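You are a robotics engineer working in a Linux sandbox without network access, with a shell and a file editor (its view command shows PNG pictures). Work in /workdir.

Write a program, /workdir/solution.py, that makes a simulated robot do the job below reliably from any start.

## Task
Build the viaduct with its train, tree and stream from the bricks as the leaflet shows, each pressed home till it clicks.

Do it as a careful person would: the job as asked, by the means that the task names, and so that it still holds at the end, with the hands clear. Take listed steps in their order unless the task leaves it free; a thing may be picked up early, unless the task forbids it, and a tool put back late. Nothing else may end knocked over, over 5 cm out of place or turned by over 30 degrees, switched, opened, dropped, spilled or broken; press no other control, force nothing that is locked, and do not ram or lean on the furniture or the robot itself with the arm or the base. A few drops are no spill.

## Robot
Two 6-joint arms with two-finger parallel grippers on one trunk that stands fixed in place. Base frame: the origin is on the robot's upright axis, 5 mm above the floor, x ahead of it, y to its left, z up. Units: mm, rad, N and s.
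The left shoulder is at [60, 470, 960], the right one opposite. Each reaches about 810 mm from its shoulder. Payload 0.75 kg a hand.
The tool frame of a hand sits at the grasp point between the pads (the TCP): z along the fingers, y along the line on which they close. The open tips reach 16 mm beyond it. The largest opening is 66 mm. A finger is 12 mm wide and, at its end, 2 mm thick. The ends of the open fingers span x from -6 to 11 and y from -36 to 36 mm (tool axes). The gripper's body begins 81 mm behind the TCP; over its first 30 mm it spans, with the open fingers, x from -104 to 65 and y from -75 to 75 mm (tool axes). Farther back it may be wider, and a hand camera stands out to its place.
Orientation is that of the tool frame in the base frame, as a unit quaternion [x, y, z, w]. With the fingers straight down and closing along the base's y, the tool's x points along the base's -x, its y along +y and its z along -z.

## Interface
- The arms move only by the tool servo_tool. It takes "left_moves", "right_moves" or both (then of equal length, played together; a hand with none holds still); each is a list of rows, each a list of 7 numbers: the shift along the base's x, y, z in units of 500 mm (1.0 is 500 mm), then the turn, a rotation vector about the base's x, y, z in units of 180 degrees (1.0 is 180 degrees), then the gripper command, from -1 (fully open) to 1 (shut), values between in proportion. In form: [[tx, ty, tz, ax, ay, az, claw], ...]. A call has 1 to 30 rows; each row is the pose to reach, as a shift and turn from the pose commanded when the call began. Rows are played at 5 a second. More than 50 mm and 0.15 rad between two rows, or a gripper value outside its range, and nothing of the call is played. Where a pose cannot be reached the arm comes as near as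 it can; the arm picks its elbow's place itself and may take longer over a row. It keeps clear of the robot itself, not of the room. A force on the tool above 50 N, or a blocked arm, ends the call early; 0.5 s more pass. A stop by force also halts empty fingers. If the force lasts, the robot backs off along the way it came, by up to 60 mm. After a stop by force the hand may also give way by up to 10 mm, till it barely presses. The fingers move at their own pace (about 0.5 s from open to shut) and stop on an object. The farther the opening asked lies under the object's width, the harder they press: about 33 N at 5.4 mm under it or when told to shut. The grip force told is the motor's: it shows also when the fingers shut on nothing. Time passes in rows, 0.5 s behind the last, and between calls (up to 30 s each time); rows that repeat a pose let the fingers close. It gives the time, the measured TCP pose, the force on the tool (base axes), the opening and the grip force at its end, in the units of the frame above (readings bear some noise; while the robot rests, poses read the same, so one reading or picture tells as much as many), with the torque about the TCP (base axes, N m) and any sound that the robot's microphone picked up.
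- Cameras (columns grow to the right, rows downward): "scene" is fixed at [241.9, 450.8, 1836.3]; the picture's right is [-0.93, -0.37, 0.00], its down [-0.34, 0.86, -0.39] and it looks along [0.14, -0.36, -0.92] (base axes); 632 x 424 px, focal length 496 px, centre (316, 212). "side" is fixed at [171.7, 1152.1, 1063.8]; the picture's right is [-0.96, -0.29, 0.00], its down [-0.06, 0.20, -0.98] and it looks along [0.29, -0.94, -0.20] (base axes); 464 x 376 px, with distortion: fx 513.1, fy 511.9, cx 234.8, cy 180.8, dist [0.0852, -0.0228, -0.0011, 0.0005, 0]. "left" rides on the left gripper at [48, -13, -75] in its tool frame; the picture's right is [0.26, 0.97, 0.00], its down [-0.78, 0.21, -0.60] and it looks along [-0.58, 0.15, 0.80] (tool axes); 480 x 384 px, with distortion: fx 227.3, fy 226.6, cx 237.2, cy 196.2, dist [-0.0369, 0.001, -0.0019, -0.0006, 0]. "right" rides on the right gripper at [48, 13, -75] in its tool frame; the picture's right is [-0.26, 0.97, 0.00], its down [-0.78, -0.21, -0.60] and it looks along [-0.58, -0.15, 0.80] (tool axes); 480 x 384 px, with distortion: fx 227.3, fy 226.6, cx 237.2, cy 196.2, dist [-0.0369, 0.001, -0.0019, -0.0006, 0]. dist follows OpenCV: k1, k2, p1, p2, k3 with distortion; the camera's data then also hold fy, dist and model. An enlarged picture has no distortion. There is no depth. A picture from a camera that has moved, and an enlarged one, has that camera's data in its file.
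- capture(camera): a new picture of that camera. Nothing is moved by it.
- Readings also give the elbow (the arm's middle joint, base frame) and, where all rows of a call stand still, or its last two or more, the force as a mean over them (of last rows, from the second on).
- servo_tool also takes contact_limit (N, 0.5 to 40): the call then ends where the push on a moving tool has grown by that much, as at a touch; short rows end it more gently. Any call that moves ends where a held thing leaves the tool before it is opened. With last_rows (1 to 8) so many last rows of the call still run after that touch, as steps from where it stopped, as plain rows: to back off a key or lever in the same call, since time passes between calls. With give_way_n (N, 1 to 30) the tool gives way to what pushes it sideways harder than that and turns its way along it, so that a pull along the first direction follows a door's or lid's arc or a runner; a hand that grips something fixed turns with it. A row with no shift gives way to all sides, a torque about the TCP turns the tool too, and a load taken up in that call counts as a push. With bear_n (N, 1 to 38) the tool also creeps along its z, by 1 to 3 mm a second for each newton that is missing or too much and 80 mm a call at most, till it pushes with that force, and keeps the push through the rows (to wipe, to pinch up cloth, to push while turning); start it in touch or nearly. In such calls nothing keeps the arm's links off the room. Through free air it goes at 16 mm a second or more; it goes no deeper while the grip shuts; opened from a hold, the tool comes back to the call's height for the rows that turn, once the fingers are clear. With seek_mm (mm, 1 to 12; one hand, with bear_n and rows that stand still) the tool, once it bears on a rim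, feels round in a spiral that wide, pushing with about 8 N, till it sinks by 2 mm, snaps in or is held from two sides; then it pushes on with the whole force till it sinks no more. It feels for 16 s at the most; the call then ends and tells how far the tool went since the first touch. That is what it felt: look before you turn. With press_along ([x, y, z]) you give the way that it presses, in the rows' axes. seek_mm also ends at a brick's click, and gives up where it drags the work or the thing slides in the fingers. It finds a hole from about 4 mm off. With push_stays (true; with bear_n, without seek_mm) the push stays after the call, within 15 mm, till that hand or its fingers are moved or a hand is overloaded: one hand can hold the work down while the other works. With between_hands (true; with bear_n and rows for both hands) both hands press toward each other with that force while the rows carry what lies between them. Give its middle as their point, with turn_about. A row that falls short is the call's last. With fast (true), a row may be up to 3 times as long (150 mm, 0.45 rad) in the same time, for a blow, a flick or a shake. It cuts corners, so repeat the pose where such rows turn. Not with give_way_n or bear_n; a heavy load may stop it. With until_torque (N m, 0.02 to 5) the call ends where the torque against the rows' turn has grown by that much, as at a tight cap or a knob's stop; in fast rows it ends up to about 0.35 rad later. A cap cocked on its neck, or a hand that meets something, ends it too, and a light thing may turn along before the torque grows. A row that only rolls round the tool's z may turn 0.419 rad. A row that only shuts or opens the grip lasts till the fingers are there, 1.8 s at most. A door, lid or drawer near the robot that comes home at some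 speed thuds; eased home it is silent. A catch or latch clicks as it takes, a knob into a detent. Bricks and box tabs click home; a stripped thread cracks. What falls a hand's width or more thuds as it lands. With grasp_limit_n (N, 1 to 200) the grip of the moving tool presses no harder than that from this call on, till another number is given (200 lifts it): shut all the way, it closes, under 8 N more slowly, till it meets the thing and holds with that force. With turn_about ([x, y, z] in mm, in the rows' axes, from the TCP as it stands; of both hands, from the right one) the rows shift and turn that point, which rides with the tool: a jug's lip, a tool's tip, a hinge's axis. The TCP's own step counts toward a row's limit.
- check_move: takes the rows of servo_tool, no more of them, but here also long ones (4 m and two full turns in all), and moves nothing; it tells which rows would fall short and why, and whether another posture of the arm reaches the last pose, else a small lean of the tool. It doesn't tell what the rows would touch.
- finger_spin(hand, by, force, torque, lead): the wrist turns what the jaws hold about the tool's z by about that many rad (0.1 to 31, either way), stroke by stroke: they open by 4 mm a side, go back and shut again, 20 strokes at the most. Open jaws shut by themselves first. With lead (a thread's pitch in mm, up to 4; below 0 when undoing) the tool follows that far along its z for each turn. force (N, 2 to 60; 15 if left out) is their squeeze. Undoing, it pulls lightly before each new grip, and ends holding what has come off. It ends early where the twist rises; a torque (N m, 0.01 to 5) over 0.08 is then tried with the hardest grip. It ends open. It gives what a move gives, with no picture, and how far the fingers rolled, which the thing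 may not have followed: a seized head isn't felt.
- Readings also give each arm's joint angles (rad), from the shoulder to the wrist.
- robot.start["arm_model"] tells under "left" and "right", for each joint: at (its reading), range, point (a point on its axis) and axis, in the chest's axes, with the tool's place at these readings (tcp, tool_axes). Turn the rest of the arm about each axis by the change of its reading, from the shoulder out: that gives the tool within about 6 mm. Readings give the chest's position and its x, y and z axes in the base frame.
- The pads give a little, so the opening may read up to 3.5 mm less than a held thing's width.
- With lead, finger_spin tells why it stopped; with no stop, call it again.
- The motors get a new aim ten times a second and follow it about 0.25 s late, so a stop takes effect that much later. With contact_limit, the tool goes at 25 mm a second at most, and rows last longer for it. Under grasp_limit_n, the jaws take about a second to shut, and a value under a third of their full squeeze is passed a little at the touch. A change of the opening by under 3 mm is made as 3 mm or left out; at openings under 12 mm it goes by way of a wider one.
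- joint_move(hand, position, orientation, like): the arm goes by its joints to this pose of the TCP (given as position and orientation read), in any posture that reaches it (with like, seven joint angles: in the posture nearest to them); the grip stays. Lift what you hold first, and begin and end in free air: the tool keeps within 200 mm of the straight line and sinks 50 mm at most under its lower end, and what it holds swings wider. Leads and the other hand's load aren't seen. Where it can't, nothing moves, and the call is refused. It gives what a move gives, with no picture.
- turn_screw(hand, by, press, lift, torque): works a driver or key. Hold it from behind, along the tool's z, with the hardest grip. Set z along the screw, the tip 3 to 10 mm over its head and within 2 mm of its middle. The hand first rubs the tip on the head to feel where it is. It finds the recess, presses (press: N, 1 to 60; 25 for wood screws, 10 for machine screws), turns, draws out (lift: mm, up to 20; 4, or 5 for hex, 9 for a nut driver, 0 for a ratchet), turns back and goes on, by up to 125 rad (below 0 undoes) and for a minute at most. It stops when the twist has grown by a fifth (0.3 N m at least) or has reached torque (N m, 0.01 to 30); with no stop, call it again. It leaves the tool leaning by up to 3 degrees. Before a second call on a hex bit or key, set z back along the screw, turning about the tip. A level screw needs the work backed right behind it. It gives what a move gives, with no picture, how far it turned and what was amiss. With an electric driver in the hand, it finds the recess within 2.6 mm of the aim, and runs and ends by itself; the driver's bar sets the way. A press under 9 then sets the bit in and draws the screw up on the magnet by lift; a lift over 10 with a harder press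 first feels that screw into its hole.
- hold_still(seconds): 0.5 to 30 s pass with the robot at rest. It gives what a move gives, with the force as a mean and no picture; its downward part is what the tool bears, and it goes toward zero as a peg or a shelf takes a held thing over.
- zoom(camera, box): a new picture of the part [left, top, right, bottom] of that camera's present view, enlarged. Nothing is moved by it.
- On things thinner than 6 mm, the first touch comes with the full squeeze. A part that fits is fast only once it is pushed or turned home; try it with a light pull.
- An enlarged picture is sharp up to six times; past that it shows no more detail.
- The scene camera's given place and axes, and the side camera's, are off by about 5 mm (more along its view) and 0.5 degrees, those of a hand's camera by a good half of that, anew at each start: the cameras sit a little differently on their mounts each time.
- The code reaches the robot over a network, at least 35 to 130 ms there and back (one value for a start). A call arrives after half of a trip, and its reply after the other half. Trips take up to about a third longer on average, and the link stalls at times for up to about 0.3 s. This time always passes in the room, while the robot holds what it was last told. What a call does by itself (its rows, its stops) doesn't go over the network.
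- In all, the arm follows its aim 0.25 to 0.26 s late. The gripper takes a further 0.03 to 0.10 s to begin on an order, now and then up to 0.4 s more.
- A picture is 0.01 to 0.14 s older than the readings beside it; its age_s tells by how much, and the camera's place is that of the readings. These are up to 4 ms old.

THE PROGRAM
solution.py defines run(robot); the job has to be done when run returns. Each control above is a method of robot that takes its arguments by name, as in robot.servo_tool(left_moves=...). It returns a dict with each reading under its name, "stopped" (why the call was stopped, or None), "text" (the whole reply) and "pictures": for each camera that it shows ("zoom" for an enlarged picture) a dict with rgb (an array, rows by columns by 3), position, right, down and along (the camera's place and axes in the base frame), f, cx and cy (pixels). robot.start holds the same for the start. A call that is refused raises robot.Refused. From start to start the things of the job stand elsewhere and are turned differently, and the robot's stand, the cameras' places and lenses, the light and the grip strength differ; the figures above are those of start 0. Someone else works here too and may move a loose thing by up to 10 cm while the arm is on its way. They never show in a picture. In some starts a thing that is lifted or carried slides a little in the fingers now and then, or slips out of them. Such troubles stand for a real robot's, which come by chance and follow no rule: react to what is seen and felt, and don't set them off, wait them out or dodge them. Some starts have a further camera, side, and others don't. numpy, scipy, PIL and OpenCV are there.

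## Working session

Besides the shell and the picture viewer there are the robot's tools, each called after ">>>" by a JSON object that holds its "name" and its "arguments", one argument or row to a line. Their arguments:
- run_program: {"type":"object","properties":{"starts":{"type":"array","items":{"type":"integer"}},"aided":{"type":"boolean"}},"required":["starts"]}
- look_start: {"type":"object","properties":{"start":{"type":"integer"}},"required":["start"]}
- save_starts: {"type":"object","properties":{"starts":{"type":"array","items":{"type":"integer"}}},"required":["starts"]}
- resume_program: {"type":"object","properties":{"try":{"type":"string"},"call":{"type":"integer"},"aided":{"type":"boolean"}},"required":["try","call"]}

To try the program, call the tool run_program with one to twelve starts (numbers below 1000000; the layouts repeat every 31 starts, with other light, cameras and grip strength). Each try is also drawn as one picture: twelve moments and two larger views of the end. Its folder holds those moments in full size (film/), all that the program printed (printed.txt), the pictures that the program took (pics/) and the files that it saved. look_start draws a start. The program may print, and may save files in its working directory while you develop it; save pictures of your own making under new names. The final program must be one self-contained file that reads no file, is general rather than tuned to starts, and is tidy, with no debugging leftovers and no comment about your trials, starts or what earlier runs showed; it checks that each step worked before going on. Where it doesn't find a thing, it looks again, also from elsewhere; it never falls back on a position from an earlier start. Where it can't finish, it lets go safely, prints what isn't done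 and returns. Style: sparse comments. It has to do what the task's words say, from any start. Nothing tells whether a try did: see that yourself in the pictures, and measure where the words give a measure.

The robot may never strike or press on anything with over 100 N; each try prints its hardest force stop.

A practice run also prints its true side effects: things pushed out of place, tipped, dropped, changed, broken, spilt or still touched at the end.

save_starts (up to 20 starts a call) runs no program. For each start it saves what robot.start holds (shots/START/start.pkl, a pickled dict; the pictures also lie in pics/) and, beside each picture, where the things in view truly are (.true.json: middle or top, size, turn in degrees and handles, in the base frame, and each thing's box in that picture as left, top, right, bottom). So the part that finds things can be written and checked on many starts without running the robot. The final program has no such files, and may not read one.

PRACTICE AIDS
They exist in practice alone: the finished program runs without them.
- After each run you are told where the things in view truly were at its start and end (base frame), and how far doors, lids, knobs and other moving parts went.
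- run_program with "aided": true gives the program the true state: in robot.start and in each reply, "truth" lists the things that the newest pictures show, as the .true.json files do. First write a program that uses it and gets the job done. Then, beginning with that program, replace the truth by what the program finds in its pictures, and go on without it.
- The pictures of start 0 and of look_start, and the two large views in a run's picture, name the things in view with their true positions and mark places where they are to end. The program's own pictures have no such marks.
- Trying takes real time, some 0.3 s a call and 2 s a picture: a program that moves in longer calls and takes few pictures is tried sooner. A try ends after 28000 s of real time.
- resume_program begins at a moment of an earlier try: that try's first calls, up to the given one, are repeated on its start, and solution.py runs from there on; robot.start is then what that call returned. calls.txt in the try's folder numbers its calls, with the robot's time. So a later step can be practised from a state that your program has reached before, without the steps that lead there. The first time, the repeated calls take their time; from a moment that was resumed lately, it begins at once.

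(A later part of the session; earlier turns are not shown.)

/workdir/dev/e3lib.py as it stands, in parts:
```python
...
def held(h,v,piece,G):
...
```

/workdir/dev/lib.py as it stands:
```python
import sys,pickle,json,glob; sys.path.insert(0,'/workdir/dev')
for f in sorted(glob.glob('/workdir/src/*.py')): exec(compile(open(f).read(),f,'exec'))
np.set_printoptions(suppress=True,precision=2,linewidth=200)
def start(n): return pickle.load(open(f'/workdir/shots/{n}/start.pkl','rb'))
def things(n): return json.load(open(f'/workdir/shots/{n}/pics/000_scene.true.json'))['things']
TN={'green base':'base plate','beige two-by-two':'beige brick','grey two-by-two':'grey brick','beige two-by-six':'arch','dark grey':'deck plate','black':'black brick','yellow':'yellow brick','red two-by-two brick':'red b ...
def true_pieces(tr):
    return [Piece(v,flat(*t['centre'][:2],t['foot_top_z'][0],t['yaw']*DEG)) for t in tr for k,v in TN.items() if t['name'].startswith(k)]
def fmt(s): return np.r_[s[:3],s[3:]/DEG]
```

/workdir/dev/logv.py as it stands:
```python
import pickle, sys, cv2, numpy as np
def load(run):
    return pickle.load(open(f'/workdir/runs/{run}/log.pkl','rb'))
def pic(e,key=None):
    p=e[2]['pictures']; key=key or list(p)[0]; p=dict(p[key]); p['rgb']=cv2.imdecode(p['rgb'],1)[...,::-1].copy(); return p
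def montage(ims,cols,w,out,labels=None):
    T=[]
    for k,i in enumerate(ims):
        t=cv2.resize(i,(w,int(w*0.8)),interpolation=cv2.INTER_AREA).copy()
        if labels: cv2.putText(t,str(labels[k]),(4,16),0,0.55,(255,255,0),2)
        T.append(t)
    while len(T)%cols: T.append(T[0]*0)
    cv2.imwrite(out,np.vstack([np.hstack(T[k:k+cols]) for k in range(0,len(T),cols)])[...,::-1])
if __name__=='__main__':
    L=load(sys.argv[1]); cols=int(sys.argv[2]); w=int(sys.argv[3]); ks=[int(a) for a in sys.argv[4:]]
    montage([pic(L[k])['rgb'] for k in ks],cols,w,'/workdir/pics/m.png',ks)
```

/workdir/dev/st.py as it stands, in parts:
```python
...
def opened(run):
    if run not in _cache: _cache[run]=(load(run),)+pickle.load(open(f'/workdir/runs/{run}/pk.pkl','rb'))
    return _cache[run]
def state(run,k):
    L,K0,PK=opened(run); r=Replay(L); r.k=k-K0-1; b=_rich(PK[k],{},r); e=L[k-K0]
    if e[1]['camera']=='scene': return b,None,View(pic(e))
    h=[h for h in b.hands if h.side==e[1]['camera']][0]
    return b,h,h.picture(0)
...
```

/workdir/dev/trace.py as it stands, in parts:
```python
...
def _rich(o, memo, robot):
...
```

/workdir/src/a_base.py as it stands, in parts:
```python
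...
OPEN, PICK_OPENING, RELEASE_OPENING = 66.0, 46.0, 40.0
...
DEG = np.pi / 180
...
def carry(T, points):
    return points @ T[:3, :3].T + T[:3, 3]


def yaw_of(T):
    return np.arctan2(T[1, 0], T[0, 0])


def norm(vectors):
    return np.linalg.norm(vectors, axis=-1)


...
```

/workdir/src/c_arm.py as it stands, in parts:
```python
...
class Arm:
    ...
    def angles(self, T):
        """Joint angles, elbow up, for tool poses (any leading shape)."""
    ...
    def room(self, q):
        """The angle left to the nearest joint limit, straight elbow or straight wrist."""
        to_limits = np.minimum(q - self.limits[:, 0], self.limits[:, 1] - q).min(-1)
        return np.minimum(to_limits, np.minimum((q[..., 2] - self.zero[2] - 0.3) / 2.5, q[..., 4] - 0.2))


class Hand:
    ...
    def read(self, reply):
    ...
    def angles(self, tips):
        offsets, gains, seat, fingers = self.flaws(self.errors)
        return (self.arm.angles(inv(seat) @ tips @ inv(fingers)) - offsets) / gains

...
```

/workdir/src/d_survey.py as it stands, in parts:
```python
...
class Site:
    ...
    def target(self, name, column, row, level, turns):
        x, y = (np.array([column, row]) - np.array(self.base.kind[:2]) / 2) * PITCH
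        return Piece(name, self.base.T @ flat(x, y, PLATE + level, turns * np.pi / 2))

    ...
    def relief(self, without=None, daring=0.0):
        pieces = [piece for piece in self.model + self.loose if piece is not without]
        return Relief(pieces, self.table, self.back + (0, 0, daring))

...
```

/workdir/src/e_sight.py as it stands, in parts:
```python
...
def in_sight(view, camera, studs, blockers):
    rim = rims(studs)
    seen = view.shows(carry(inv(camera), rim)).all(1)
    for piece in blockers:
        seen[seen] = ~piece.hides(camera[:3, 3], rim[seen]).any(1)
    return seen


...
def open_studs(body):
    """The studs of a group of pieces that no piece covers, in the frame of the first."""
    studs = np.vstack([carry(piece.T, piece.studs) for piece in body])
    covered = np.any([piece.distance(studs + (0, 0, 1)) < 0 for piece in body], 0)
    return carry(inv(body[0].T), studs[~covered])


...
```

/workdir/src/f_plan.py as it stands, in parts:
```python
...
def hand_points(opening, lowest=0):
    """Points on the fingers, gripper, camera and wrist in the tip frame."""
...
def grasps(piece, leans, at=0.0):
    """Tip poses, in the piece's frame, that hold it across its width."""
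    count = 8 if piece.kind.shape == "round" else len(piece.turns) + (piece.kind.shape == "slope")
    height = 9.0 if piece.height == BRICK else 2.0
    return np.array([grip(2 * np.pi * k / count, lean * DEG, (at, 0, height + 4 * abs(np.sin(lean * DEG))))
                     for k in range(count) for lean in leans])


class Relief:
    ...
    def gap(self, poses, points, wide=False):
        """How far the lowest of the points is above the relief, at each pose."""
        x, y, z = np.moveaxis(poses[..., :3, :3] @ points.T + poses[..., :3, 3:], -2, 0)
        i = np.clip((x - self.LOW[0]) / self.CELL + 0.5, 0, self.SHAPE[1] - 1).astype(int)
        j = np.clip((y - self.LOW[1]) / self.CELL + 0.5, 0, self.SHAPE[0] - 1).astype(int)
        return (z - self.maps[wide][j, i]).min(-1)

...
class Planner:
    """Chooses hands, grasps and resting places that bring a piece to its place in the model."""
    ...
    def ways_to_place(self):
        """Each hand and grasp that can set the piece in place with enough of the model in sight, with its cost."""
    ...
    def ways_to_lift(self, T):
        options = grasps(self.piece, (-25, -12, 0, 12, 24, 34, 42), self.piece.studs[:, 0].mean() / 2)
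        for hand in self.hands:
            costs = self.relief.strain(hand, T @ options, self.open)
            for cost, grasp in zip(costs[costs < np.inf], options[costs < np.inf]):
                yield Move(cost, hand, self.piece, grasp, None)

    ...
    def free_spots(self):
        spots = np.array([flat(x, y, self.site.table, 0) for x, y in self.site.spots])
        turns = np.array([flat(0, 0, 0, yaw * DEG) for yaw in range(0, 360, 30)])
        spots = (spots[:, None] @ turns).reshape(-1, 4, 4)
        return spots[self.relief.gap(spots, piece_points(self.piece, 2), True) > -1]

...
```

View /workdir/pics/m.png

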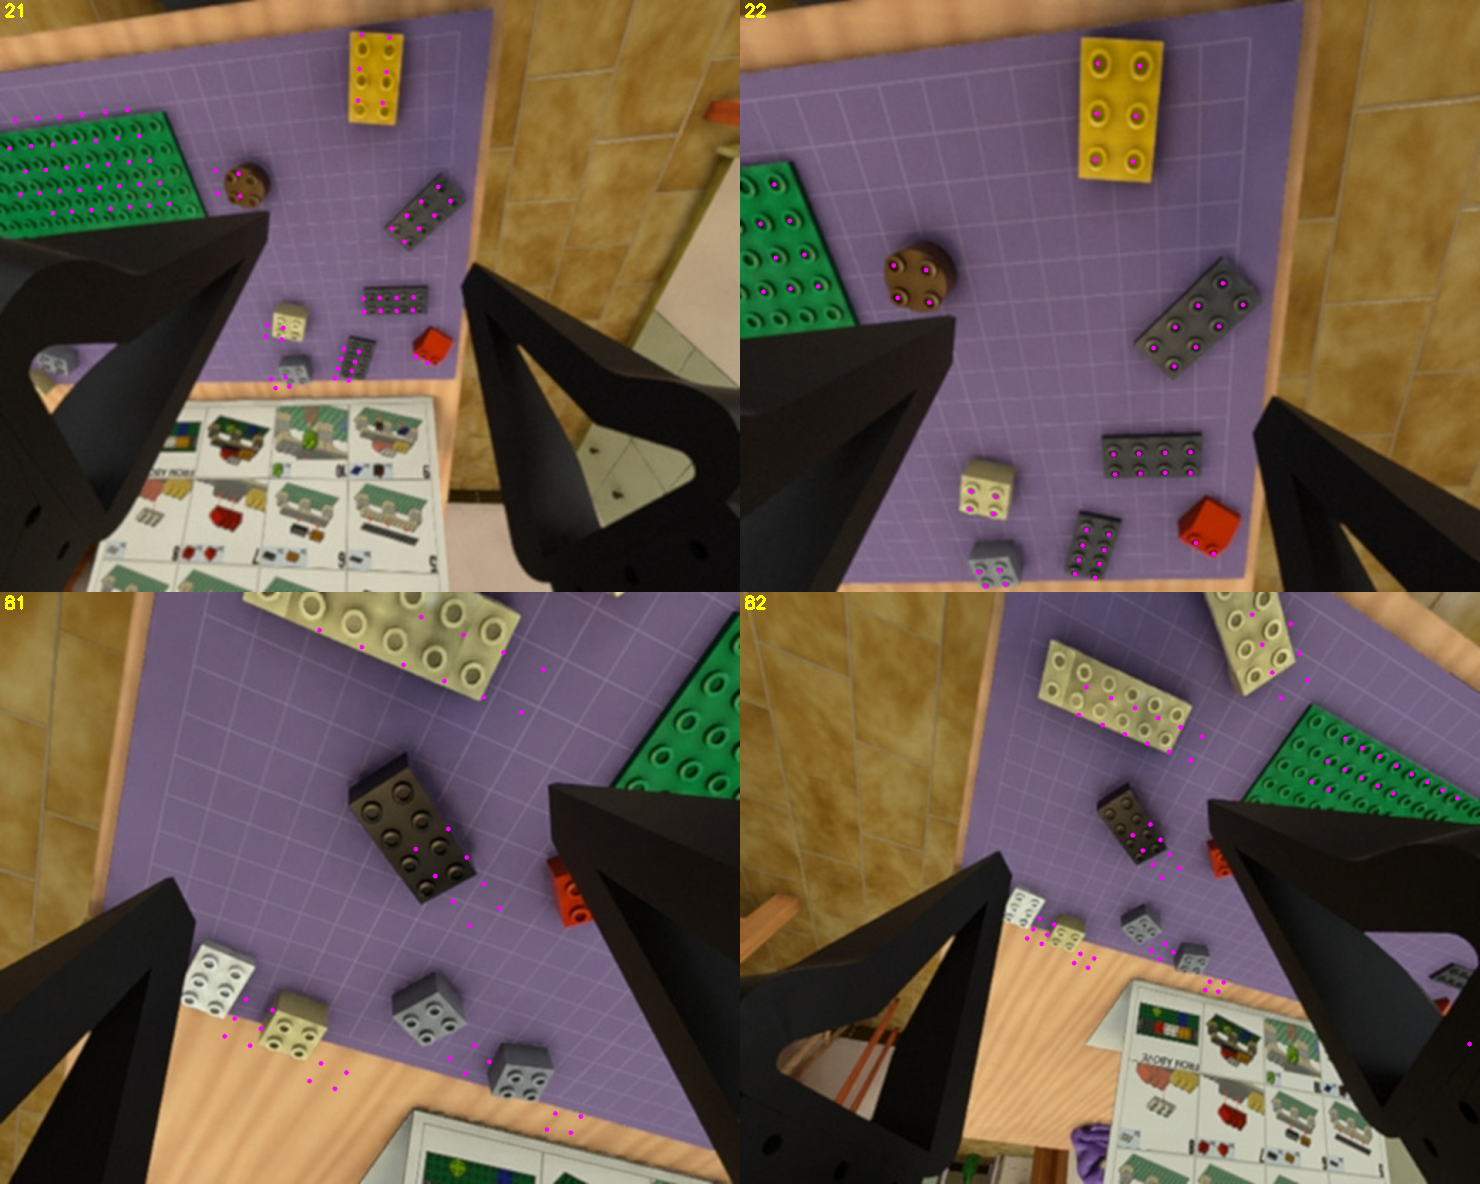

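```bash
cd /workdir && ls runs; cat dev/truth.py dev/sub.py dev/replay.py; python3 dev/tr.py 020_start33 020_start61 020_start48 020_start32 020_start43
```

```text
003_start3
004_start3
005_start0
005_start1
005_start2
005_start3
006_start3
007_start3
008_start3
009_start3
010_start3
011_start3
012_start3
013_start13
013_start15
013_start26
013_start9
014_start0
014_start3
015_start0
015_start3
016_start0
017_start0
017_start3
018_start3
018_start4
019_start4
020_start32
020_start33
020_start43
020_start48
020_start57
020_start61
# truth.py RUN a b : things whose true pose changed between pictures
import sys; sys.path.insert(0,'/workdir/dev')
from logv import *
L=load(sys.argv[1]); a,b=int(sys.argv[2]),int(sys.argv[3]); seen=[]
for k,e in enumerate(L[:b+1]):
    for t in e[2].get('truth') or []:
        c=np.array(t['centre'],float)
        if not any(n==t['name'] and np.abs(c-p).max()<2.5 for n,p in seen):
            seen.append((t['name'],c))
            if k>=a: print(k,e[1].get('camera'),t['name'][:22],c.round(1),t.get('yaw'),t.get('foot_top_z'))
def sub(f,a,b,n=1):
    f='/workdir/'+f; s=open(f).read(); assert a in s,(f,a); open(f,'w').write(s.replace(a,b,n))
def between(f,a,b,new):
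    f='/workdir/'+f; s=open(f).read(); i=s.index(a); j=s.index(b,i+1) if b else len(s); open(f,'w').write(s[:i]+new+s[j:])
import sys; sys.path.insert(0,'/workdir/dev')
from logv import *
class Done(Exception): pass
def unpack(r):
    r=dict(r); r['pictures']={k:{**p,'rgb':cv2.imdecode(p['rgb'],1)[...,::-1].copy()} for k,p in r.get('pictures',{}).items()}; return r
class Replay:
    class Refused(Exception): pass
    def __init__(s,log,stop=None):
        s.full=log; s.start=unpack(log[0][2]); s.k=0; s.stop=stop or len(log)-1
    def __getattr__(s,name):
        def call(**kw):
            if s.k>=s.stop: raise Done()
            s.k+=1; e=s.full[s.k]
            if e[0]!=name: raise Done(f'diverged at {s.k}: {e[0]} vs {name}')
            return unpack(e[2])
        return call
--- 020_start33
 survey 19/19 |
#18 S(-1 1 -0 5 0 -8) !thud #24 T:no studs where the beige brick should be !thud survey 18/19 | 6 4
#81 drag r beige c7.7 ln30 |
#91 drag r beige c21.3 ln30 | R 7pf 5pf 5
#183 #183 T:none is seen within reach survey 13/14 | " " "
#242 #242 T:none is seen within reach RuntimeError: too many troubles END real=475 |
--- 020_start61
 survey 19/19 | 7 4 6
#86 S(12 1 -0 0 0 1) | 9pf
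#122 lift l grey c1.2 ln-12 o10 #147 T:something is in the way !thud survey 14/15 | 13
#207 #207 T:none is seen within reach survey 13/14 | " " "
#274 #274 T:none is seen within reach RuntimeError: too many troubles END real=615 |
--- 020_start48
 survey 19/19 |
#17 #20 T:the deck plate is not where it was lift l beige c0.6 ln-0 o5 !click P18 g1.00 | 6 6 7
#111 S(-1 -15 -0 -4 -2 -1) #115 T:the white plate is not where it was #115 T:the lime round brick is not where it was lift r grey c9.5 ln-12 | 5pf
#154 drag l grey c5.2 ln30 |
#161 lift l grey c3.0 ln-12 o4 P18 o10 P18 o10 !click P18 g0.20 | 5
#239 #239 T:none is seen within reach survey 12/12 |
#255 drag r arch c14.6 ln45 | 10 5 7 8pf 10
#401 drag r black c1.4 ln10 |
#407 drag r black c1.0 ln5 |
#412 drag r black c0.9 ln-0 | "
#422 drag r black c1.0 ln-0 |
#427 drag r black c0.9 ln5 |
#433 drag r black c1.0 ln-0 |
#438 drag r black c0.9 ln-0 |
#443 drag r black c1.0 ln-0 |
#448 drag r black c0.9 ln-0 #453 T:setting the black brick in place failed END real=1234 |
--- 020_start32
 survey 19/19 |
#16 S(0 -2 1 0 8 3) lift l beige c1.6 ln10 o5 P18 o1 g0.36 !click P18 g-0.01 | R 4 R 8 4 R 11pf 4 11 R 10 4pf 5 6 6
#365 drag r black c3.8 ln25 | R
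#382 lift l black c1.2 ln-0 o7 P24 o1 g0.27 P18 g-0.14 !click P24 g-0.58 | R 4 6 R 4 10 7pf R 4 END real=1456
--- 020_start43
 survey 19/19 |
#16 lift l beige c0.7 ln-0 o4 !click P18 !pop g0.38 !click P18 g0.27 |
#45 #49 T:the red brick is not where it was #49 T:the white plate is not where it was #49 T:the base plate is not where it was lift r beige c9.8 ln35 o4 !click P18 g0.51 | 6 5pf 7pf
#148 drag l grey c7.2 ln35 | 6pf 4 6
#223 lift l deck plate c0.7 ln-0 o8 P24 o1 g1.26 P18 g0.91 P24 g0.69 !click P24 g-0.05 | 6pf 4 4 5 R 4 R 5 R 5 10 12pf 6 END real=1302
```

```bash
cd /workdir && cat dev/calls.py | head -20; python3 dev/calls.py 020_start48 401 418; python3 dev/truth.py 020_start48 400 453; python3 dev/st.py 500 020_start48 403 409 450
```

```text
import sys; sys.path.insert(0,'/workdir/dev')
from logv import *
L=load(sys.argv[1]); K0=int(sys.argv[4]) if len(sys.argv)>4 else 0
for k in range(int(sys.argv[2]),int(sys.argv[3])+1):
    e=L[k-K0]; r=e[2]
    if e[0]=='servo_tool':
        s='left' if 'left_moves' in e[1] else 'right'
        print(k,s,len(e[1][s+'_moves']),r[s+'_position'],'F',r[s+'_contact_force'],'w',r[s+'_gripper_width'],r[s+'_finger_force'],r.get('heard') or '',(r['stopped'] or '')[:60],'%.1fs'%e[3])
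402 left 15 [55.7, 247.0, 1033.9] F [-0.6, -3.5, 1.1] w 66.1 0.1   3.6s
403 right 19 [517.2, -82.8, 824.7] F [-7.3, -6.3, 0.5] w 45.8 0.1   4.1s
405 right 3 [518.1, -82.2, 798.8] F [2.2, 1.5, 1.6] w 0.0 25.9   1.2s
406 right 14 [502.5, -104.9, 787.4] F [7.6, 6.8, 0.9] w 0.0 25.4   10.6s
407 right 3 [502.6, -107.6, 822.0] F [-0.4, 0.0, -3.1] w 0.0 26.4   2.0s
408 right 3 [503.3, -103.9, 823.7] F [-6.8, -5.1, 0.2] w 46.2 0.0   1.5s
410 right 3 [502.0, -104.6, 799.0] F [1.1, 0.9, 1.4] w 0.0 22.4   1.1s
411 right 14 [487.0, -126.5, 786.3] F [7.6, 5.6, -0.5] w 0.0 22.0   10.5s
412 right 3 [485.5, -128.0, 821.5] F [-0.1, 0.0, -4.0] w 0.0 23.3   2.3s
413 right 24 [484.1, -130.4, 823.1] F [-6.1, -4.7, 0.4] w 45.8 0.1   5.9s
415 right 3 [479.6, -130.3, 796.1] F [0.8, 1.2, 2.3] w 0.0 23.3   1.1s
416 right 14 [506.1, -141.0, 785.1] F [-7.7, -3.3, 3.8] w 0.0 23.4   12.8s
417 right 3 [507.6, -143.3, 820.7] F [1.0, 0.4, -3.6] w 0.0 23.8   2.4s
418 right 3 [506.0, -140.6, 821.7] F [9.1, 6.9, -1.0] w 46.2 0.1   1.4s
406 None black two-by-four bric [ 500. -105.  759.] -134.0 [748.0, 771.0]
411 None black two-by-four bric [ 485. -128.  759.] -133.0 [748.0, 771.0]
416 None black two-by-four bric [ 511. -138.  759.] -133.0 [748.0, 771.0]
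421 None black two-by-four bric [ 485. -141.  759.] -133.0 [748.0, 771.0]
437 None black two-by-four bric [ 511. -141.  759.] -133.0 [748.0, 771.0]
```

```bash
cd /workdir && cat > /tmp/a.py <<'E'
exec(open('/workdir/dev/st.py').read())
b,h,v=state('020_start48',409); s=b.site
print('base',s.base.T[:2,3],yaw_of(s.base.T)/DEG,'home',s.home[:2,3],yaw_of(s.home)/DEG,'back',s.back, s.table)
t=s.target(*s.to_do[0]); p=[p for p in s.loose if p.name==t.name][0]
print([ (q.name,q.T[:2,3].round()) for q in s.loose])
for d in (0,12,25):
    P=Planner(s,b.hands,p,t,d)
    print(d,[(w.hand.side,round(w.cost,1),round(np.arcsin(-w.grasp[2,0])/DEG)) for w in P.ways_to_place()], len(list(P.ways_to_lift(p.T))), len(P.free_spots()))
for h in b.hands:
    print(h.arm.shoulder,h.arm.limits.T)
    o=grasps(p,(-22,-12,0,10,20,28,35)); print(h.angles(t.T@o), h.arm.room(h.angles(t.T@o)), P.relief.gap(t.T@o,hand_points(RELEASE_OPENING,9)))
    print([in_sight(h.lens, t.T @ g @ h.mount, carry(s.base.T, open_studs(s.model)), s.model + [t]).sum() for g in o])
E
python3 /tmp/a.py
```

```text
base [418.91 128.33] -82.61708263798552 home [401.74 156.2 ] 94.41686222563621 back [  1.     0.04 686.14] 744.7662265868664
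[('black brick', array([ 492., -101.])), ('red brick', array([420., -79.])), ('red slope', array([397., 352.])), ('white plate', array([485.,  -8.])), ('blue plate', array([496., 301.])), ('brown round brick', array([582., 468.])), ('lime round brick', array([508.,  63.]))]
0 [('left', np.float64(3.2), -22), ('left', np.float64(3.2), -22), ('left', np.float64(1.8), -12), ('left', np.float64(1.8), -12), ('left', np.float64(1.5), 0), ('left', np.float64(1.5), 0), ('left', np.float64(3.1), 10), ('left', np.float64(3.1), 10), ('left', np.float64(5.0), -12), ('left', np.float64(5.0), -12), ('left', np.float64(1.5), 0), ('left', np.float64(1.5), 0), ('left', np.float64(1.4), 10), ('left', np.float64(1.4), 10), ('left', np.float64(2.5), 20), ('left', np.float64(2.5), 20), ('left', np.float64(3.7), 28), ('left', np.float64(3.7), 28), ('left', np.float64(5.3), 35), ('left', np.float64(5.3), 35)] 5 2120
12 [('left', np.float64(3.2), -22), ('left', np.float64(3.2), -22), ('left', np.float64(1.8), -12), ('left', np.float64(1.8), -12), ('left', np.float64(1.5), 0), ('left', np.float64(1.5), 0), ('left', np.float64(3.1), 10), ('left', np.float64(3.1), 10), ('left', np.float64(5.0), -12), ('left', np.float64(5.0), -12), ('left', np.float64(1.5), 0), ('left', np.float64(1.5), 0), ('left', np.float64(1.4), 10), ('left', np.float64(1.4), 10), ('left', np.float64(2.5), 20), ('left', np.float64(2.5), 20), ('left', np.float64(3.7), 28), ('left', np.float64(3.7), 28), ('left', np.float64(5.3), 35), ('left', np.float64(5.3), 35)] 5 2120
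25 [('left', np.float64(3.2), -22), ('left', np.float64(3.2), -22), ('left', np.float64(1.8), -12), ('left', np.float64(1.8), -12), ('left', np.float64(1.5), 0), ('left', np.float64(1.5), 0), ('left', np.float64(3.1), 10), ('left', np.float64(3.1), 10), ('left', np.float64(5.0), -12), ('left', np.float64(5.0), -12), ('left', np.float64(1.5), 0), ('left', np.float64(1.5), 0), ('left', np.float64(1.4), 10), ('left', np.float64(1.4), 10), ('left', np.float64(2.5), 20), ('left', np.float64(2.5), 20), ('left', np.float64(3.7), 28), ('left', np.float64(3.7), 28), ('left', np.float64(5.3), 35), ('left', np.float64(5.3), 35)] 5 2120
[ 60.  469.8 960. ] [[-3.05 -1.82  0.03 -3.05 -1.83 -3.05]
 [ 3.05  1.22  3.11  3.05  2.2   3.05]]
[[ 0.61  0.56  1.56  0.45  0.8   2.03]
 [ 0.67  0.61  1.41  0.23  0.97  2.24]
 [ 0.72  0.72  1.2   0.05  1.22  2.39]
 [ 0.77  0.84  0.99 -0.06  1.46  2.45]
 [ 0.81  1.    0.7  -0.15  1.73  2.47]
 [ 0.83  1.14  0.46 -0.24  1.94  2.45]
 [ 0.85  1.16  0.46 -0.3   2.02  2.45]
 [ 0.82  1.1   0.51 -0.17  1.85 -0.68]
 [ 0.78  0.9   0.87 -0.07  1.55 -0.68]
 [ 0.73  0.74  1.15  0.06  1.25 -0.75]
 [ 0.68  0.65  1.34  0.2   1.04 -0.86]
 [ 0.63  0.58  1.49  0.39  0.86 -1.05]
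 [ 0.59  0.55  1.6   0.61  0.75 -1.26]
 [ 0.55  0.53  1.68  0.85  0.69 -1.51]] [ 0.42  0.37  0.28  0.2   0.08 -0.02 -0.02  0.01  0.15  0.26  0.34  0.4   0.44  0.47] [56.26 63.12 76.   70.32 67.57 59.08 50.75 73.57 74.82 63.8  51.12 36.4  23.45 30.68]
[np.int64(9), np.int64(10), np.int64(11), np.int64(11), np.int64(11), np.int64(12), np.int64(12), np.int64(9), np.int64(12), np.int64(13), np.int64(14), np.int64(12), np.int64(13), np.int64(14)]
[  60.  -470.2  960. ] [[-3.05 -1.82  0.03 -3.05 -1.83 -3.05]
 [ 3.05  1.22  3.11  3.05  2.2   3.05]]
[[ 1.04  1.15  0.46 -0.18  1.83 -0.65]
 [ 1.01  1.13  0.46 -0.07  1.71 -0.66]
 [ 0.97  1.12  0.46  0.06  1.56 -0.7 ]
 [ 0.93  1.12  0.46  0.18  1.43 -0.74]
 [ 0.89  1.13  0.46  0.31  1.31 -0.81]
 [ 0.86  1.14  0.46  0.43  1.21 -0.88]
 [ 0.84  1.16  0.46  0.55  1.13 -0.95]
 [ 0.88  1.13  0.46  0.34  1.28  2.31]
 [ 0.92  1.12  0.46  0.2   1.4   2.38]
 [ 0.96  1.12  0.46  0.06  1.55  2.44]
 [ 1.    1.13  0.46 -0.05  1.68  2.47]
 [ 1.03  1.14  0.46 -0.16  1.81  2.48]
 [ 1.05  1.16  0.46 -0.24  1.91  2.48]
 [ 1.07  1.18  0.46 -0.31  1.99  2.47]] [-0.02 -0.02 -0.02 -0.02 -0.02 -0.02 -0.02 -0.02 -0.02 -0.02 -0.02 -0.02 -0.02 -0.02] [56.26 63.12 76.   70.32 67.57 59.08 50.75 73.57 74.82 63.8  51.12 36.4  23.45 30.68]
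[np.int64(18), np.int64(19), np.int64(18), np.int64(17), np.int64(23), np.int64(24), np.int64(25), np.int64(14), np.int64(15), np.int64(16), np.int64(11), np.int64(6), np.int64(3), np.int64(2)]
```

```bash
cd /workdir && cat > dev/t_peck.py <<'E'
# per placed piece: resting height, captured offset along/across the camera direction, forces
exec(open('/workdir/dev/st.py').read()); import re
rows=[]
for run in sys.argv[1:]:
    L,K0,PK=opened(run); groups=[]
    for l in open(f'/workdir/runs/{run}/trace.txt'):
        w=l.split()
        if not l.startswith('#'): continue
        if w[1]=='lift': groups.append([' '.join(w[2:5]),[]])
        if w[1]=='off': groups[-1][1].append([int(w[0][1:])]+[float(a) for a in re.findall(r'-?\d+\.\d*',l)])
    for name,g in groups:
        if len(g)<4: continue
        g=np.array(g); k=int(g[-1,0]); b=_rich(PK[k],{},None); h=[h for h in b.hands if h.held][0]
        eye=(inv(h.hold)@h.mount)[:3,3]-(0,0,h.held.height); u=eye[:2]/norm(eye[:2]); rest=g[3:-1]; rest=rest[(rest[:,3]<5.6)&(rest[:,3]>3.7)]
        o=g[-1,1:3]; F0=g[1,-1]
        print(run[4:],name[:16].ljust(16),len(g),'rest %.2f'%(np.median(rest[:,3]) if len(rest) else np.nan),'cap h %.2f along %.2f across %.2f'%(g[-1,3],o@u,o@(u[::-1]*(-1,1))),'tan %.2f'%(norm(eye[:2])/eye[2]),'F',(g[2:,-1]-F0).round().astype(int)[:12],'drift %.1f'%norm(g[-1,11:13]-g[1,11:13]))
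E
python3 dev/t_peck.py 018_start3 020_start57 020_start48 020_start43 020_start61 020_start32
```

```text
start3 left beige brick 9 rest 3.93 cap h 3.21 along -0.07 across 0.08 tan 0.54 F [-2  0  2  8  0  8  2] drift 1.1
start3 left beige brick 7 rest 4.19 cap h 3.32 along 0.01 across 0.07 tan 0.53 F [-1 -1  3  2  1] drift 0.8
start3 left beige brick 5 rest nan cap h 0.19 along -0.07 across -0.01 tan 0.55 F [ 0  2 -2] drift 2.0
start3 left grey brick  9 rest 4.44 cap h 2.75 along -0.20 across 0.16 tan 1.20 F [ 0  4  4 11  6  9  8] drift 4.8
start3 left grey brick  5 rest 3.78 cap h 0.78 along 0.19 across 0.26 tan 0.13 F [ 0  3 -1] drift 0.3
start3 left grey brick  4 rest nan cap h 3.29 along -0.03 across 0.07 tan 0.51 F [-1  3] drift 0.6
start3 left arch cost   4 rest nan cap h 3.61 along -0.12 across 0.19 tan 1.12 F [0 1] drift 0.7
start3 left arch cost   7 rest 4.33 cap h 3.09 along 0.11 across 0.02 tan 0.78 F [1 0 8 9 6] drift 3.4
start3 left deck plate  4 rest nan cap h 3.30 along -0.08 across 0.27 tan 0.50 F [1 3] drift 0.1
start3 left deck plate  5 rest nan cap h 3.48 along -0.05 across 0.14 tan 0.27 F [ 0 -1  1] drift 0.1
start3 left deck plate  5 rest nan cap h 3.44 along -0.06 across 0.13 tan 0.49 F [0 0 3] drift 0.9
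start3 left yellow bric 5 rest 3.74 cap h 3.09 along -0.06 across 0.36 tan 0.54 F [0 7 2] drift 1.3
start3 left black brick 5 rest 4.00 cap h 3.26 along -0.14 across 0.28 tan 0.75 F [0 5 3] drift 0.2
start3 left red brick   5 rest nan cap h 0.13 along -0.07 across -0.07 tan 0.56 F [ 1  4 -3] drift 0.5
start3 left red slope   10 rest 3.96 cap h 0.59 along 0.15 across 0.26 tan 0.61 F [ 0  1  3  5  1  2  2 -4] drift 2.7
start3 left white plate 4 rest nan cap h 3.42 along 0.14 across 0.17 tan 0.39 F [-1  2] drift 0.3
start3 left blue plate  10 rest nan cap h 3.32 along 0.15 across -0.12 tan 1.05 F [1 0 0 1 0 1 0 6] drift 0.3
start3 left brown round 4 rest nan cap h 2.26 along -0.22 across -0.14 tan 1.21 F [0 4] drift 0.2
start3 left lime round  6 rest nan cap h 2.54 along -0.23 across -0.23 tan 0.29 F [ 0 -1  1  1] drift 0.7
start57 left beige brick 23 rest 4.91 cap h 3.61 along 1.00 across -0.08 tan 0.63 F [-1  4  7 10 10  1 10 12 10 10 10  8] drift 19.7
start48 left beige brick 5 rest 3.85 cap h 3.46 along 0.35 across 0.82 tan 0.59 F [1 0 3] drift 0.3
start48 left beige brick 6 rest 4.42 cap h 3.51 along 0.03 across -0.09 tan 0.32 F [0 6 7 2] drift 0.5
start48 left beige brick 6 rest 4.45 cap h 2.90 along -0.00 across 0.10 tan 1.62 F [3 0 7 4] drift 2.5
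start48 left grey brick  7 rest 4.65 cap h 2.18 along -0.14 across 0.19 tan 1.71 F [ 0  5  7 11  5] drift 2.1
start48 left grey brick  6 rest 4.32 cap h 0.04 along -0.15 across 0.03 tan 0.89 F [0 4 5 0] drift 1.8
start48 left grey brick  24 rest 4.65 cap h 0.71 along -0.15 across -0.08 tan 0.37 F [ 4  4 -2  1  7 10 11 12  8  7  7 11] drift 28.8
start48 left arch cost   5 rest 4.86 cap h 3.43 along -0.11 across -0.33 tan 0.30 F [0 4 5] drift 0.4
start48 left arch cost   10 rest 4.57 cap h 2.42 along 0.54 across 0.07 tan 2.26 F [ 0 -1  1  2  5  6  3  2] drift 0.7
start48 left deck plate  5 rest 4.65 cap h 4.18 along -0.04 across -0.18 tan 0.58 F [-1  3  7] drift 0.4
start48 left deck plate  7 rest 4.42 cap h 3.05 along 0.02 across 0.04 tan 0.55 F [ 0  2 10  3  6] drift 0.4
start48 left deck plate  9 rest 4.32 cap h 3.50 along 0.21 across 1.26 tan 0.81 F [ 0  4  7  1  1  5 -2] drift 1.5
start48 left yellow bric 10 rest 4.43 cap h 4.21 along 0.17 across -0.12 tan 0.61 F [ 0  2  4  4  3 10  9  1] drift 0.3
start43 left beige brick 4 rest nan cap h 3.21 along -0.11 across -0.00 tan 0.59 F [-1  1] drift 0.5
start43 right beige bric 4 rest nan cap h 3.78 along 0.24 across -0.20 tan 2.13 F [0 1] drift 1.3
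start43 right beige bric 6 rest 4.32 cap h 3.56 along 0.07 across -0.03 tan 0.33 F [-1  1  2  0] drift 0.7
start43 left grey brick  6 rest 4.23 cap h 0.94 along 0.16 across 0.26 tan 0.56 F [0 8 3 0] drift 0.1
start43 left grey brick  8 rest 4.18 cap h 0.81 along 0.61 across 0.37 tan 1.28 F [ 0  1  5  8  2 -3] drift 3.3
start43 left grey brick  7 rest 4.11 cap h 1.47 along 1.44 across 0.49 tan 0.39 F [ 0  1  4  6 -4] drift 2.4
start43 left arch cost   4 rest nan cap h 3.64 along 0.34 across -0.05 tan 0.87 F [0 0] drift 0.2
start43 right arch cost  6 rest 5.04 cap h 3.17 along -0.07 across -0.19 tan 0.16 F [-1 -2 -1  3] drift 0.8
start43 left deck plate  9 rest 3.81 cap h 0.70 along -0.12 across 0.30 tan 0.68 F [ 0  2 10  8  8  8 -2] drift 0.9
start43 left deck plate  7 rest 5.34 cap h -0.16 along -0.57 across 0.02 tan 0.55 F [-1  0  0  5 -3] drift 1.4
start43 left deck plate  4 rest nan cap h 3.16 along -0.38 across -0.02 tan 0.77 F [-1  0] drift 0.4
start43 left yellow bric 4 rest nan cap h 3.26 along -0.12 across 0.27 tan 0.60 F [-1  1] drift 0.3
start43 right black bric 5 rest 4.53 cap h 3.50 along -0.82 across -0.24 tan 2.11 F [-2  0 -1] drift 1.4
start43 left red brick   4 rest nan cap h 3.12 along 0.02 across 0.09 tan 0.87 F [-1  1] drift 0.4
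start43 left red slope   5 rest 4.41 cap h 1.98 along 0.01 across 0.06 tan 0.59 F [-2  3  6] drift 0.6
start43 left white plate 5 rest 3.88 cap h 3.38 along -0.20 across 0.21 tan 0.68 F [-1  2  2] drift 0.4
start43 left blue plate  10 rest nan cap h 3.54 along -0.08 across 0.03 tan 1.11 F [-2  0  0 -1 -1 -1  0  1] drift 0.9
start43 left brown round 13 rest 4.03 cap h 0.47 along 0.50 across -0.24 tan 1.66 F [ 1  1  1  2  0  6  2  5  4  4 -3] drift 1.1
start43 left lime round  6 rest nan cap h 2.93 along -0.71 across 0.11 tan 2.15 F [ 0  0 -1  2] drift 0.4
start61 left beige brick 7 rest 4.09 cap h 3.77 along -0.01 across -0.02 tan 0.59 F [0 0 3 2 0] drift 0.3
start61 left beige brick 4 rest nan cap h 3.27 along -0.14 across 0.11 tan 0.83 F [1 4] drift 0.4
start61 left beige brick 6 rest 3.96 cap h 2.53 along -0.02 across -0.04 tan 0.31 F [ 1 13 10  9] drift 0.6
start61 left grey brick  10 rest 4.44 cap h -0.04 along -0.29 across -0.06 tan 0.54 F [ 1  5  6 10  9  8  6 -3] drift 3.8
start61 left grey brick  10 rest nan cap h 9.95 along -9.67 across -1.05 tan 0.19 F [ 5 20 24 25 22 23 22 26] drift 12.1
start61 left grey brick  13 rest 4.02 cap h 2.78 along -0.14 across 0.14 tan 0.32 F [-1 14  9 11 12 10 10 12 11 10  5] drift 1.8
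start32 left beige brick 6 rest 3.89 cap h 0.18 along 0.02 across -0.47 tan 0.87 F [-1 -1  4 -4] drift 2.1
start32 left beige brick 4 rest nan cap h 3.13 along -0.23 across 0.15 tan 0.82 F [0 0] drift 0.4
start32 left beige brick 8 rest 3.94 cap h 2.86 along -0.21 across 0.14 tan 0.83 F [0 4 2 4 4 4] drift 1.1
start32 left grey brick  4 rest nan cap h 3.18 along -0.24 across -0.05 tan 0.56 F [0 2] drift 0.1
start32 left grey brick  12 rest 4.58 cap h 0.40 along -0.20 across 0.05 tan 0.55 F [ 1  0  5  7  9  5  9  6  4 -2] drift 4.6
start32 right grey brick 4 rest nan cap h 3.51 along -0.18 across -0.08 tan 1.59 F [0 1] drift 0.4
start32 left arch cost   11 rest 4.07 cap h 2.79 along -0.20 across 0.03 tan 0.86 F [0 5 6 4 4 6 6 5 6] drift 7.8
start32 left arch cost   10 rest 4.23 cap h 2.97 along -0.30 across 0.06 tan 0.84 F [ 1  0  3  2  0 10  2  4] drift 2.2
start32 left deck plate  5 rest nan cap h 0.24 along -0.02 across 0.11 tan 0.56 F [ 0  4 -3] drift 0.7
start32 left deck plate  5 rest 4.40 cap h 3.58 along -0.05 across 0.01 tan 0.55 F [-1  5  1] drift 0.3
start32 left deck plate  6 rest 4.16 cap h 3.42 along 0.00 across 0.04 tan 0.57 F [-1  7  5  3] drift 0.2
start32 left yellow bric 6 rest 4.17 cap h 3.47 along -0.03 across 0.38 tan 0.61 F [1 5 4 2] drift 0.3
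start32 left black brick 8 rest 4.31 cap h 0.26 along -0.38 across 0.10 tan 0.60 F [ 0  2  2  8  8 -3] drift 1.8
start32 left red brick   4 rest nan cap h 3.20 along -0.03 across 0.07 tan 0.59 F [0 1] drift 0.3
start32 left red slope   6 rest 3.96 cap h 3.14 along -0.09 across -0.08 tan 0.61 F [1 4 9 2] drift 0.1
start32 left white plate 4 rest nan cap h 3.36 along -0.13 across 0.35 tan 0.46 F [-1  3] drift 0.4
start32 left blue plate  10 rest nan cap h 3.39 along -0.04 across 0.05 tan 1.50 F [ 0 -1 -2 -1  0  0  0  3] drift 0.4
start32 left brown round 8 rest 4.47 cap h 1.44 along 1.29 across -0.76 tan 1.18 F [ 0  0  0  5  2 -3] drift 2.9
start32 left lime round  4 rest nan cap h 3.23 along -0.06 across -0.08 tan 0.34 F [0 0] drift 0.2
```

```bash
cd /workdir && sed -n 45,52p runs/020_start57/trace.txt; awk '/^#1(6[1-9]|[7-9][0-9]) |^#2[01][0-9] /' runs/020_start48/trace.txt | cut -c1-130; cat dev/t_off.py; python3 dev/st.py 740 020_start57 42 020_start48 190
```

```text
#70   off [ 0.86 -0.66  4.81 -0.01  0.32 -0.23] hold [ 0.  -0.3  7. ] sh 1.00 base [402.  127.4] F 12.7
#72   off [-0.27  0.96  3.63  0.32  0.66 -0.13] hold [ 0.  -0.3  7. ] sh 1.00 base [402.4 126.9] F 8.7
#74   off [-0.24  0.97  3.61  0.3   0.69 -0.16] hold [ 0.  -0.2  7. ] sh 1.00 base [402.5 126.6] F 9.7
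#75   ! click None
#75   press 18.8 1
#78   gap 1.19 sh 1.00
#78 == ('beige brick', 7) t=76 real=232
#81 fingers 0.99
#161 == ('grey brick', 13) t=196 real=413
#163   sight grey brick [-0.2  0.8  0.1] hand [ 0.4 -0.7  0.6]
#163 lift left grey brick cost 3.0 [575. 155.] 13 lean -12 -> [429.  56. 770.]
#164   reach [ 0.2 -0.8  0.4]
#169   off [-1.14  1.55 23.02  0.01 -0.5   0.28] hold [-2.4  0.   8.6] sh 0.98 base [406.1 151.4] F -2.9
#171   off [-0.65  0.45  8.75  0.37 -1.3  -0.23] hold [-2.3 -0.4  8.3] sh 0.99 base [406. 151.] F 1.9
#173   off [ 0.55  1.05  3.77 -0.47  0.47  0.19] hold [-2.4  0.   8.6] sh 0.99 base [406.4 150.7] F 5.7
#175   off [ 0.56  0.57  3.67  0.09 -0.21  0.11] hold [-2.4  0.1  8.5] sh 1.00 base [406.4 150.6] F 5.9
#176   press 18.8 0
#177   off [ 0.45  0.47  3.56  0.15 -0.24  0.02] hold [-2.5  0.1  8.5] sh 1.00 base [406.7 150.5] F -0.6
#179   off [-0.6  -1.78  4.91 -2.21 -2.01 -0.99] hold [-1.3 -1.   7.6] sh 0.83 base [406.7 150.5] F 3.3
#181   off [ 0.32 -2.91  6.16 -1.39 -1.27 -0.83] hold [-0.5 -1.9  7.3] sh 0.79 base [407.8 149.3] F 9.2
#183   off [ 1.1  -3.75  7.57 -0.79  0.87 -0.22] hold [ 0.1 -2.7  6.6] sh 0.77 base [409.  147.3] F 11.5
#185   off [-2.74  1.44  6.18  4.6   2.8   1.36] hold [-2.3 -0.9  8.4] sh 0.92 base [409.9 145.9] F 13.0
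#187   off [-3.55 -2.01  4.93 -1.37  1.2  -0.75] hold [-2.2 -0.4  8.2] sh 1.00 base [410.2 145.7] F 13.4
#189   off [ 1.43 -0.46  3.82 -0.58 -0.15  0.42] hold [-2.4 -0.   8.3] sh 0.98 base [410.8 144.9] F 9.8
#191   off [ 0.86 -1.34  4.37 -2.09 -0.63 -0.55] hold [-1.8 -0.   8. ] sh 0.87 base [411.5 143.4] F 8.9
#193   off [-0.38  2.55  4.32  1.31 -0.95  0.17] hold [-2.2 -0.2  8. ] sh 1.00 base [412.  142.7] F 8.9
#195   off [-0.25 -0.44  4.82 -1.9  -2.29 -0.67] hold [-1.6 -1.1  7.6] sh 0.97 base [413.5 141.4] F 13.1
#196   press 18.8 0
#197   off [-0.46 -1.51  5.83 -4.   -2.85 -0.67] hold [-0.4 -1.2  6.2] sh 0.80 base [413.3 141.3] F 1.8
#199   off [ 0.04 -0.82  6.05  0.81 -0.56  0.04] hold [-1.3 -1.5  6.8] sh 0.89 base [414.8 138.9] F 11.9
#201   off [ 1.33 -2.02  7.43 -2.4  -0.79 -1.48] hold [ 0.1 -2.6  5.6] sh 0.63 base [417.1 136.4] F 14.5
#203   off [ 1.21 -1.22  7.49  3.53 -2.68  0.33] hold [-1.3 -3.4  6.1] sh 0.70 base [418.3 134.2] F 16.3
#205   off [ 2.09 -2.81  9.58 -5.56  1.06  2.8 ] hold [ 0.9 -3.8  4.6] sh 0.64 base [420.5 131.8] F 12.8
#207   off [-2.56 -0.77  8.23  3.91  3.19 -1.84] hold [-1.4 -2.4  6.9] sh 0.79 base [422.  129.5] F 16.4
#209   off [-2.9   1.44  5.37  0.67  3.17  1.24] hold [-2.5 -0.9  7.8] sh 0.93 base [423.1 128.8] F 15.0
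#211   off [-1.68  2.09  4.48 -0.29 -0.47 -0.27] hold [-2.4 -0.8  7.4] sh 0.98 base [423.9 127.8] F 9.7
#213   off [-0.24 -1.15  3.52 -3.99  0.62  0.08] hold [-1.1 -0.2  6.9] sh 0.88 base [424.1 126.8] F 4.3
#215   off [-0.14  0.1   0.71  3.81 -0.59  0.48] hold [-2.5 -0.2  7.6] sh 1.00 base [421.7 126.9] F 8.6
#216   ! click None
#216   press 18.8 1
#219   gap 0.20 sh 1.00
#219 == ('arch', 4) t=251 real=582
# re-evaluates offset / gap on logged pictures: t_off.py RUN [a b]
exec(open('/workdir/dev/st.py').read()); import re,time
run=sys.argv[1]; lo,hi=(int(sys.argv[2]),int(sys.argv[3])) if len(sys.argv)>2 else (None,None)
lines=[l for l in open(f'/workdir/runs/{run}/trace.txt') if l.startswith('#') and l.split()[1] in('off','gap','press','TROUBLE')]
for i,l in enumerate(lines):
    k=int(l.split()[0][1:]); w=l.split()[1]
    if k not in opened(run)[2]: continue
    if not (lo<=k<=hi if lo else w in('gap','TROUBLE') or lines[i-1].split()[1]=='press'): continue
    b,h,v=state(run,k); h.robot.k-=1; t0=time.time()
    try:
        if h.held:
            t=b.site.target(*b.site.to_do[0]); T=max((t.T@flat(0,0,0,n*np.pi/2) for n in t.turns),key=lambda T:T[:3,0]@(h.tip()@h.hold)[:3,0])
            print(k,h.held.name,fmt(untwist(b.offset(h,inv(b.site.base.T)@T,w=='TROUBLE'))),'%.1fs'%(time.time()-t0))
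        else: print(k,'   gap %.2f'%b.gap_under(h,b.site.model[-1]),'was',l.split()[2])
    except Trouble as e: print(k,e)
```

```bash
cd /workdir && python3 dev/st.py 500 020_start57 42 020_start48 177 183 189 205 215 && python3 dev/calls.py 020_start48 170 216 | cut -c1-90
```

```text
170 left 3 [432.3, 54.8, 806.1] F [0.7, -1.7, 1.9] w 30.4 33.4   2.0s
172 left 3 [432.2, 56.5, 801.1] F [2.5, -3.2, 5.7] w 30.4 32.8   2.8s
174 left 3 [433.0, 56.0, 801.0] F [-3.9, 5.5, 5.9] w 30.4 32.8   4.2s
176 left 6 [433.3, 55.8, 800.9] F [-0.5, -0.9, -0.6] w 30.4 33.0   8.5s
178 left 3 [434.6, 54.0, 801.1] F [0.5, -0.2, 3.3] w 30.4 32.7   4.3s
180 left 3 [437.7, 53.4, 803.0] F [1.4, -0.8, 9.2] w 30.4 32.5   4.5s
182 left 3 [440.6, 52.0, 803.9] F [0.7, -2.0, 11.5] w 30.4 32.8   4.5s
184 left 3 [439.2, 48.3, 804.9] F [-5.9, 5.5, 13.0] w 30.4 33.5   4.7s
186 left 3 [440.5, 47.6, 801.7] F [1.6, -1.5, 13.4] w 30.4 32.9   4.2s
188 left 3 [439.3, 50.7, 800.6] F [-4.2, 5.7, 9.8] w 30.4 32.7   4.2s
190 left 3 [441.0, 48.4, 800.8] F [-1.4, 1.8, 8.9] w 30.4 33.5   4.0s
192 left 3 [439.2, 45.7, 801.3] F [-2.7, 1.9, 8.9] w 30.4 33.2   4.2s
194 left 3 [443.2, 44.4, 800.8] F [-2.6, 2.4, 13.1] w 30.4 33.2   4.3s
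196 left 6 [443.1, 44.1, 800.4] F [5.1, -6.5, 1.8] w 30.4 32.5   7.1s
198 left 3 [446.3, 42.5, 801.9] F [-3.2, 3.4, 11.9] w 30.4 33.3   5.5s
200 left 3 [448.6, 40.5, 801.7] F [1.1, -1.9, 14.5] w 30.4 33.4   4.1s
202 left 3 [451.9, 37.7, 803.6] F [-5.1, 5.3, 16.3] w 30.4 33.4   4.8s
204 left 3 [453.4, 37.2, 803.1] F [1.2, -1.4, 12.8] w 30.4 33.0   4.8s
206 left 3 [457.3, 31.3, 805.9] F [-4.4, 5.3, 16.4] w 30.4 33.0   4.7s
208 left 3 [455.1, 30.3, 802.1] F [-5.5, 6.1, 15.0] w 30.4 32.8   4.2s
210 left 3 [454.7, 29.1, 800.5] F [-5.0, 5.2, 9.7] w 30.4 33.1   4.6s
212 left 3 [456.5, 29.9, 798.6] F [-0.9, 0.1, 4.3] w 30.4 32.6   4.2s
214 left 3 [454.9, 29.3, 797.8] F [-4.4, 4.2, 8.6] w 30.4 33.0   5.1s
216 left 6 [454.5, 28.8, 796.5] F [7.4, -9.5, 0.5] w 30.4 33.0 click  9.8s
```

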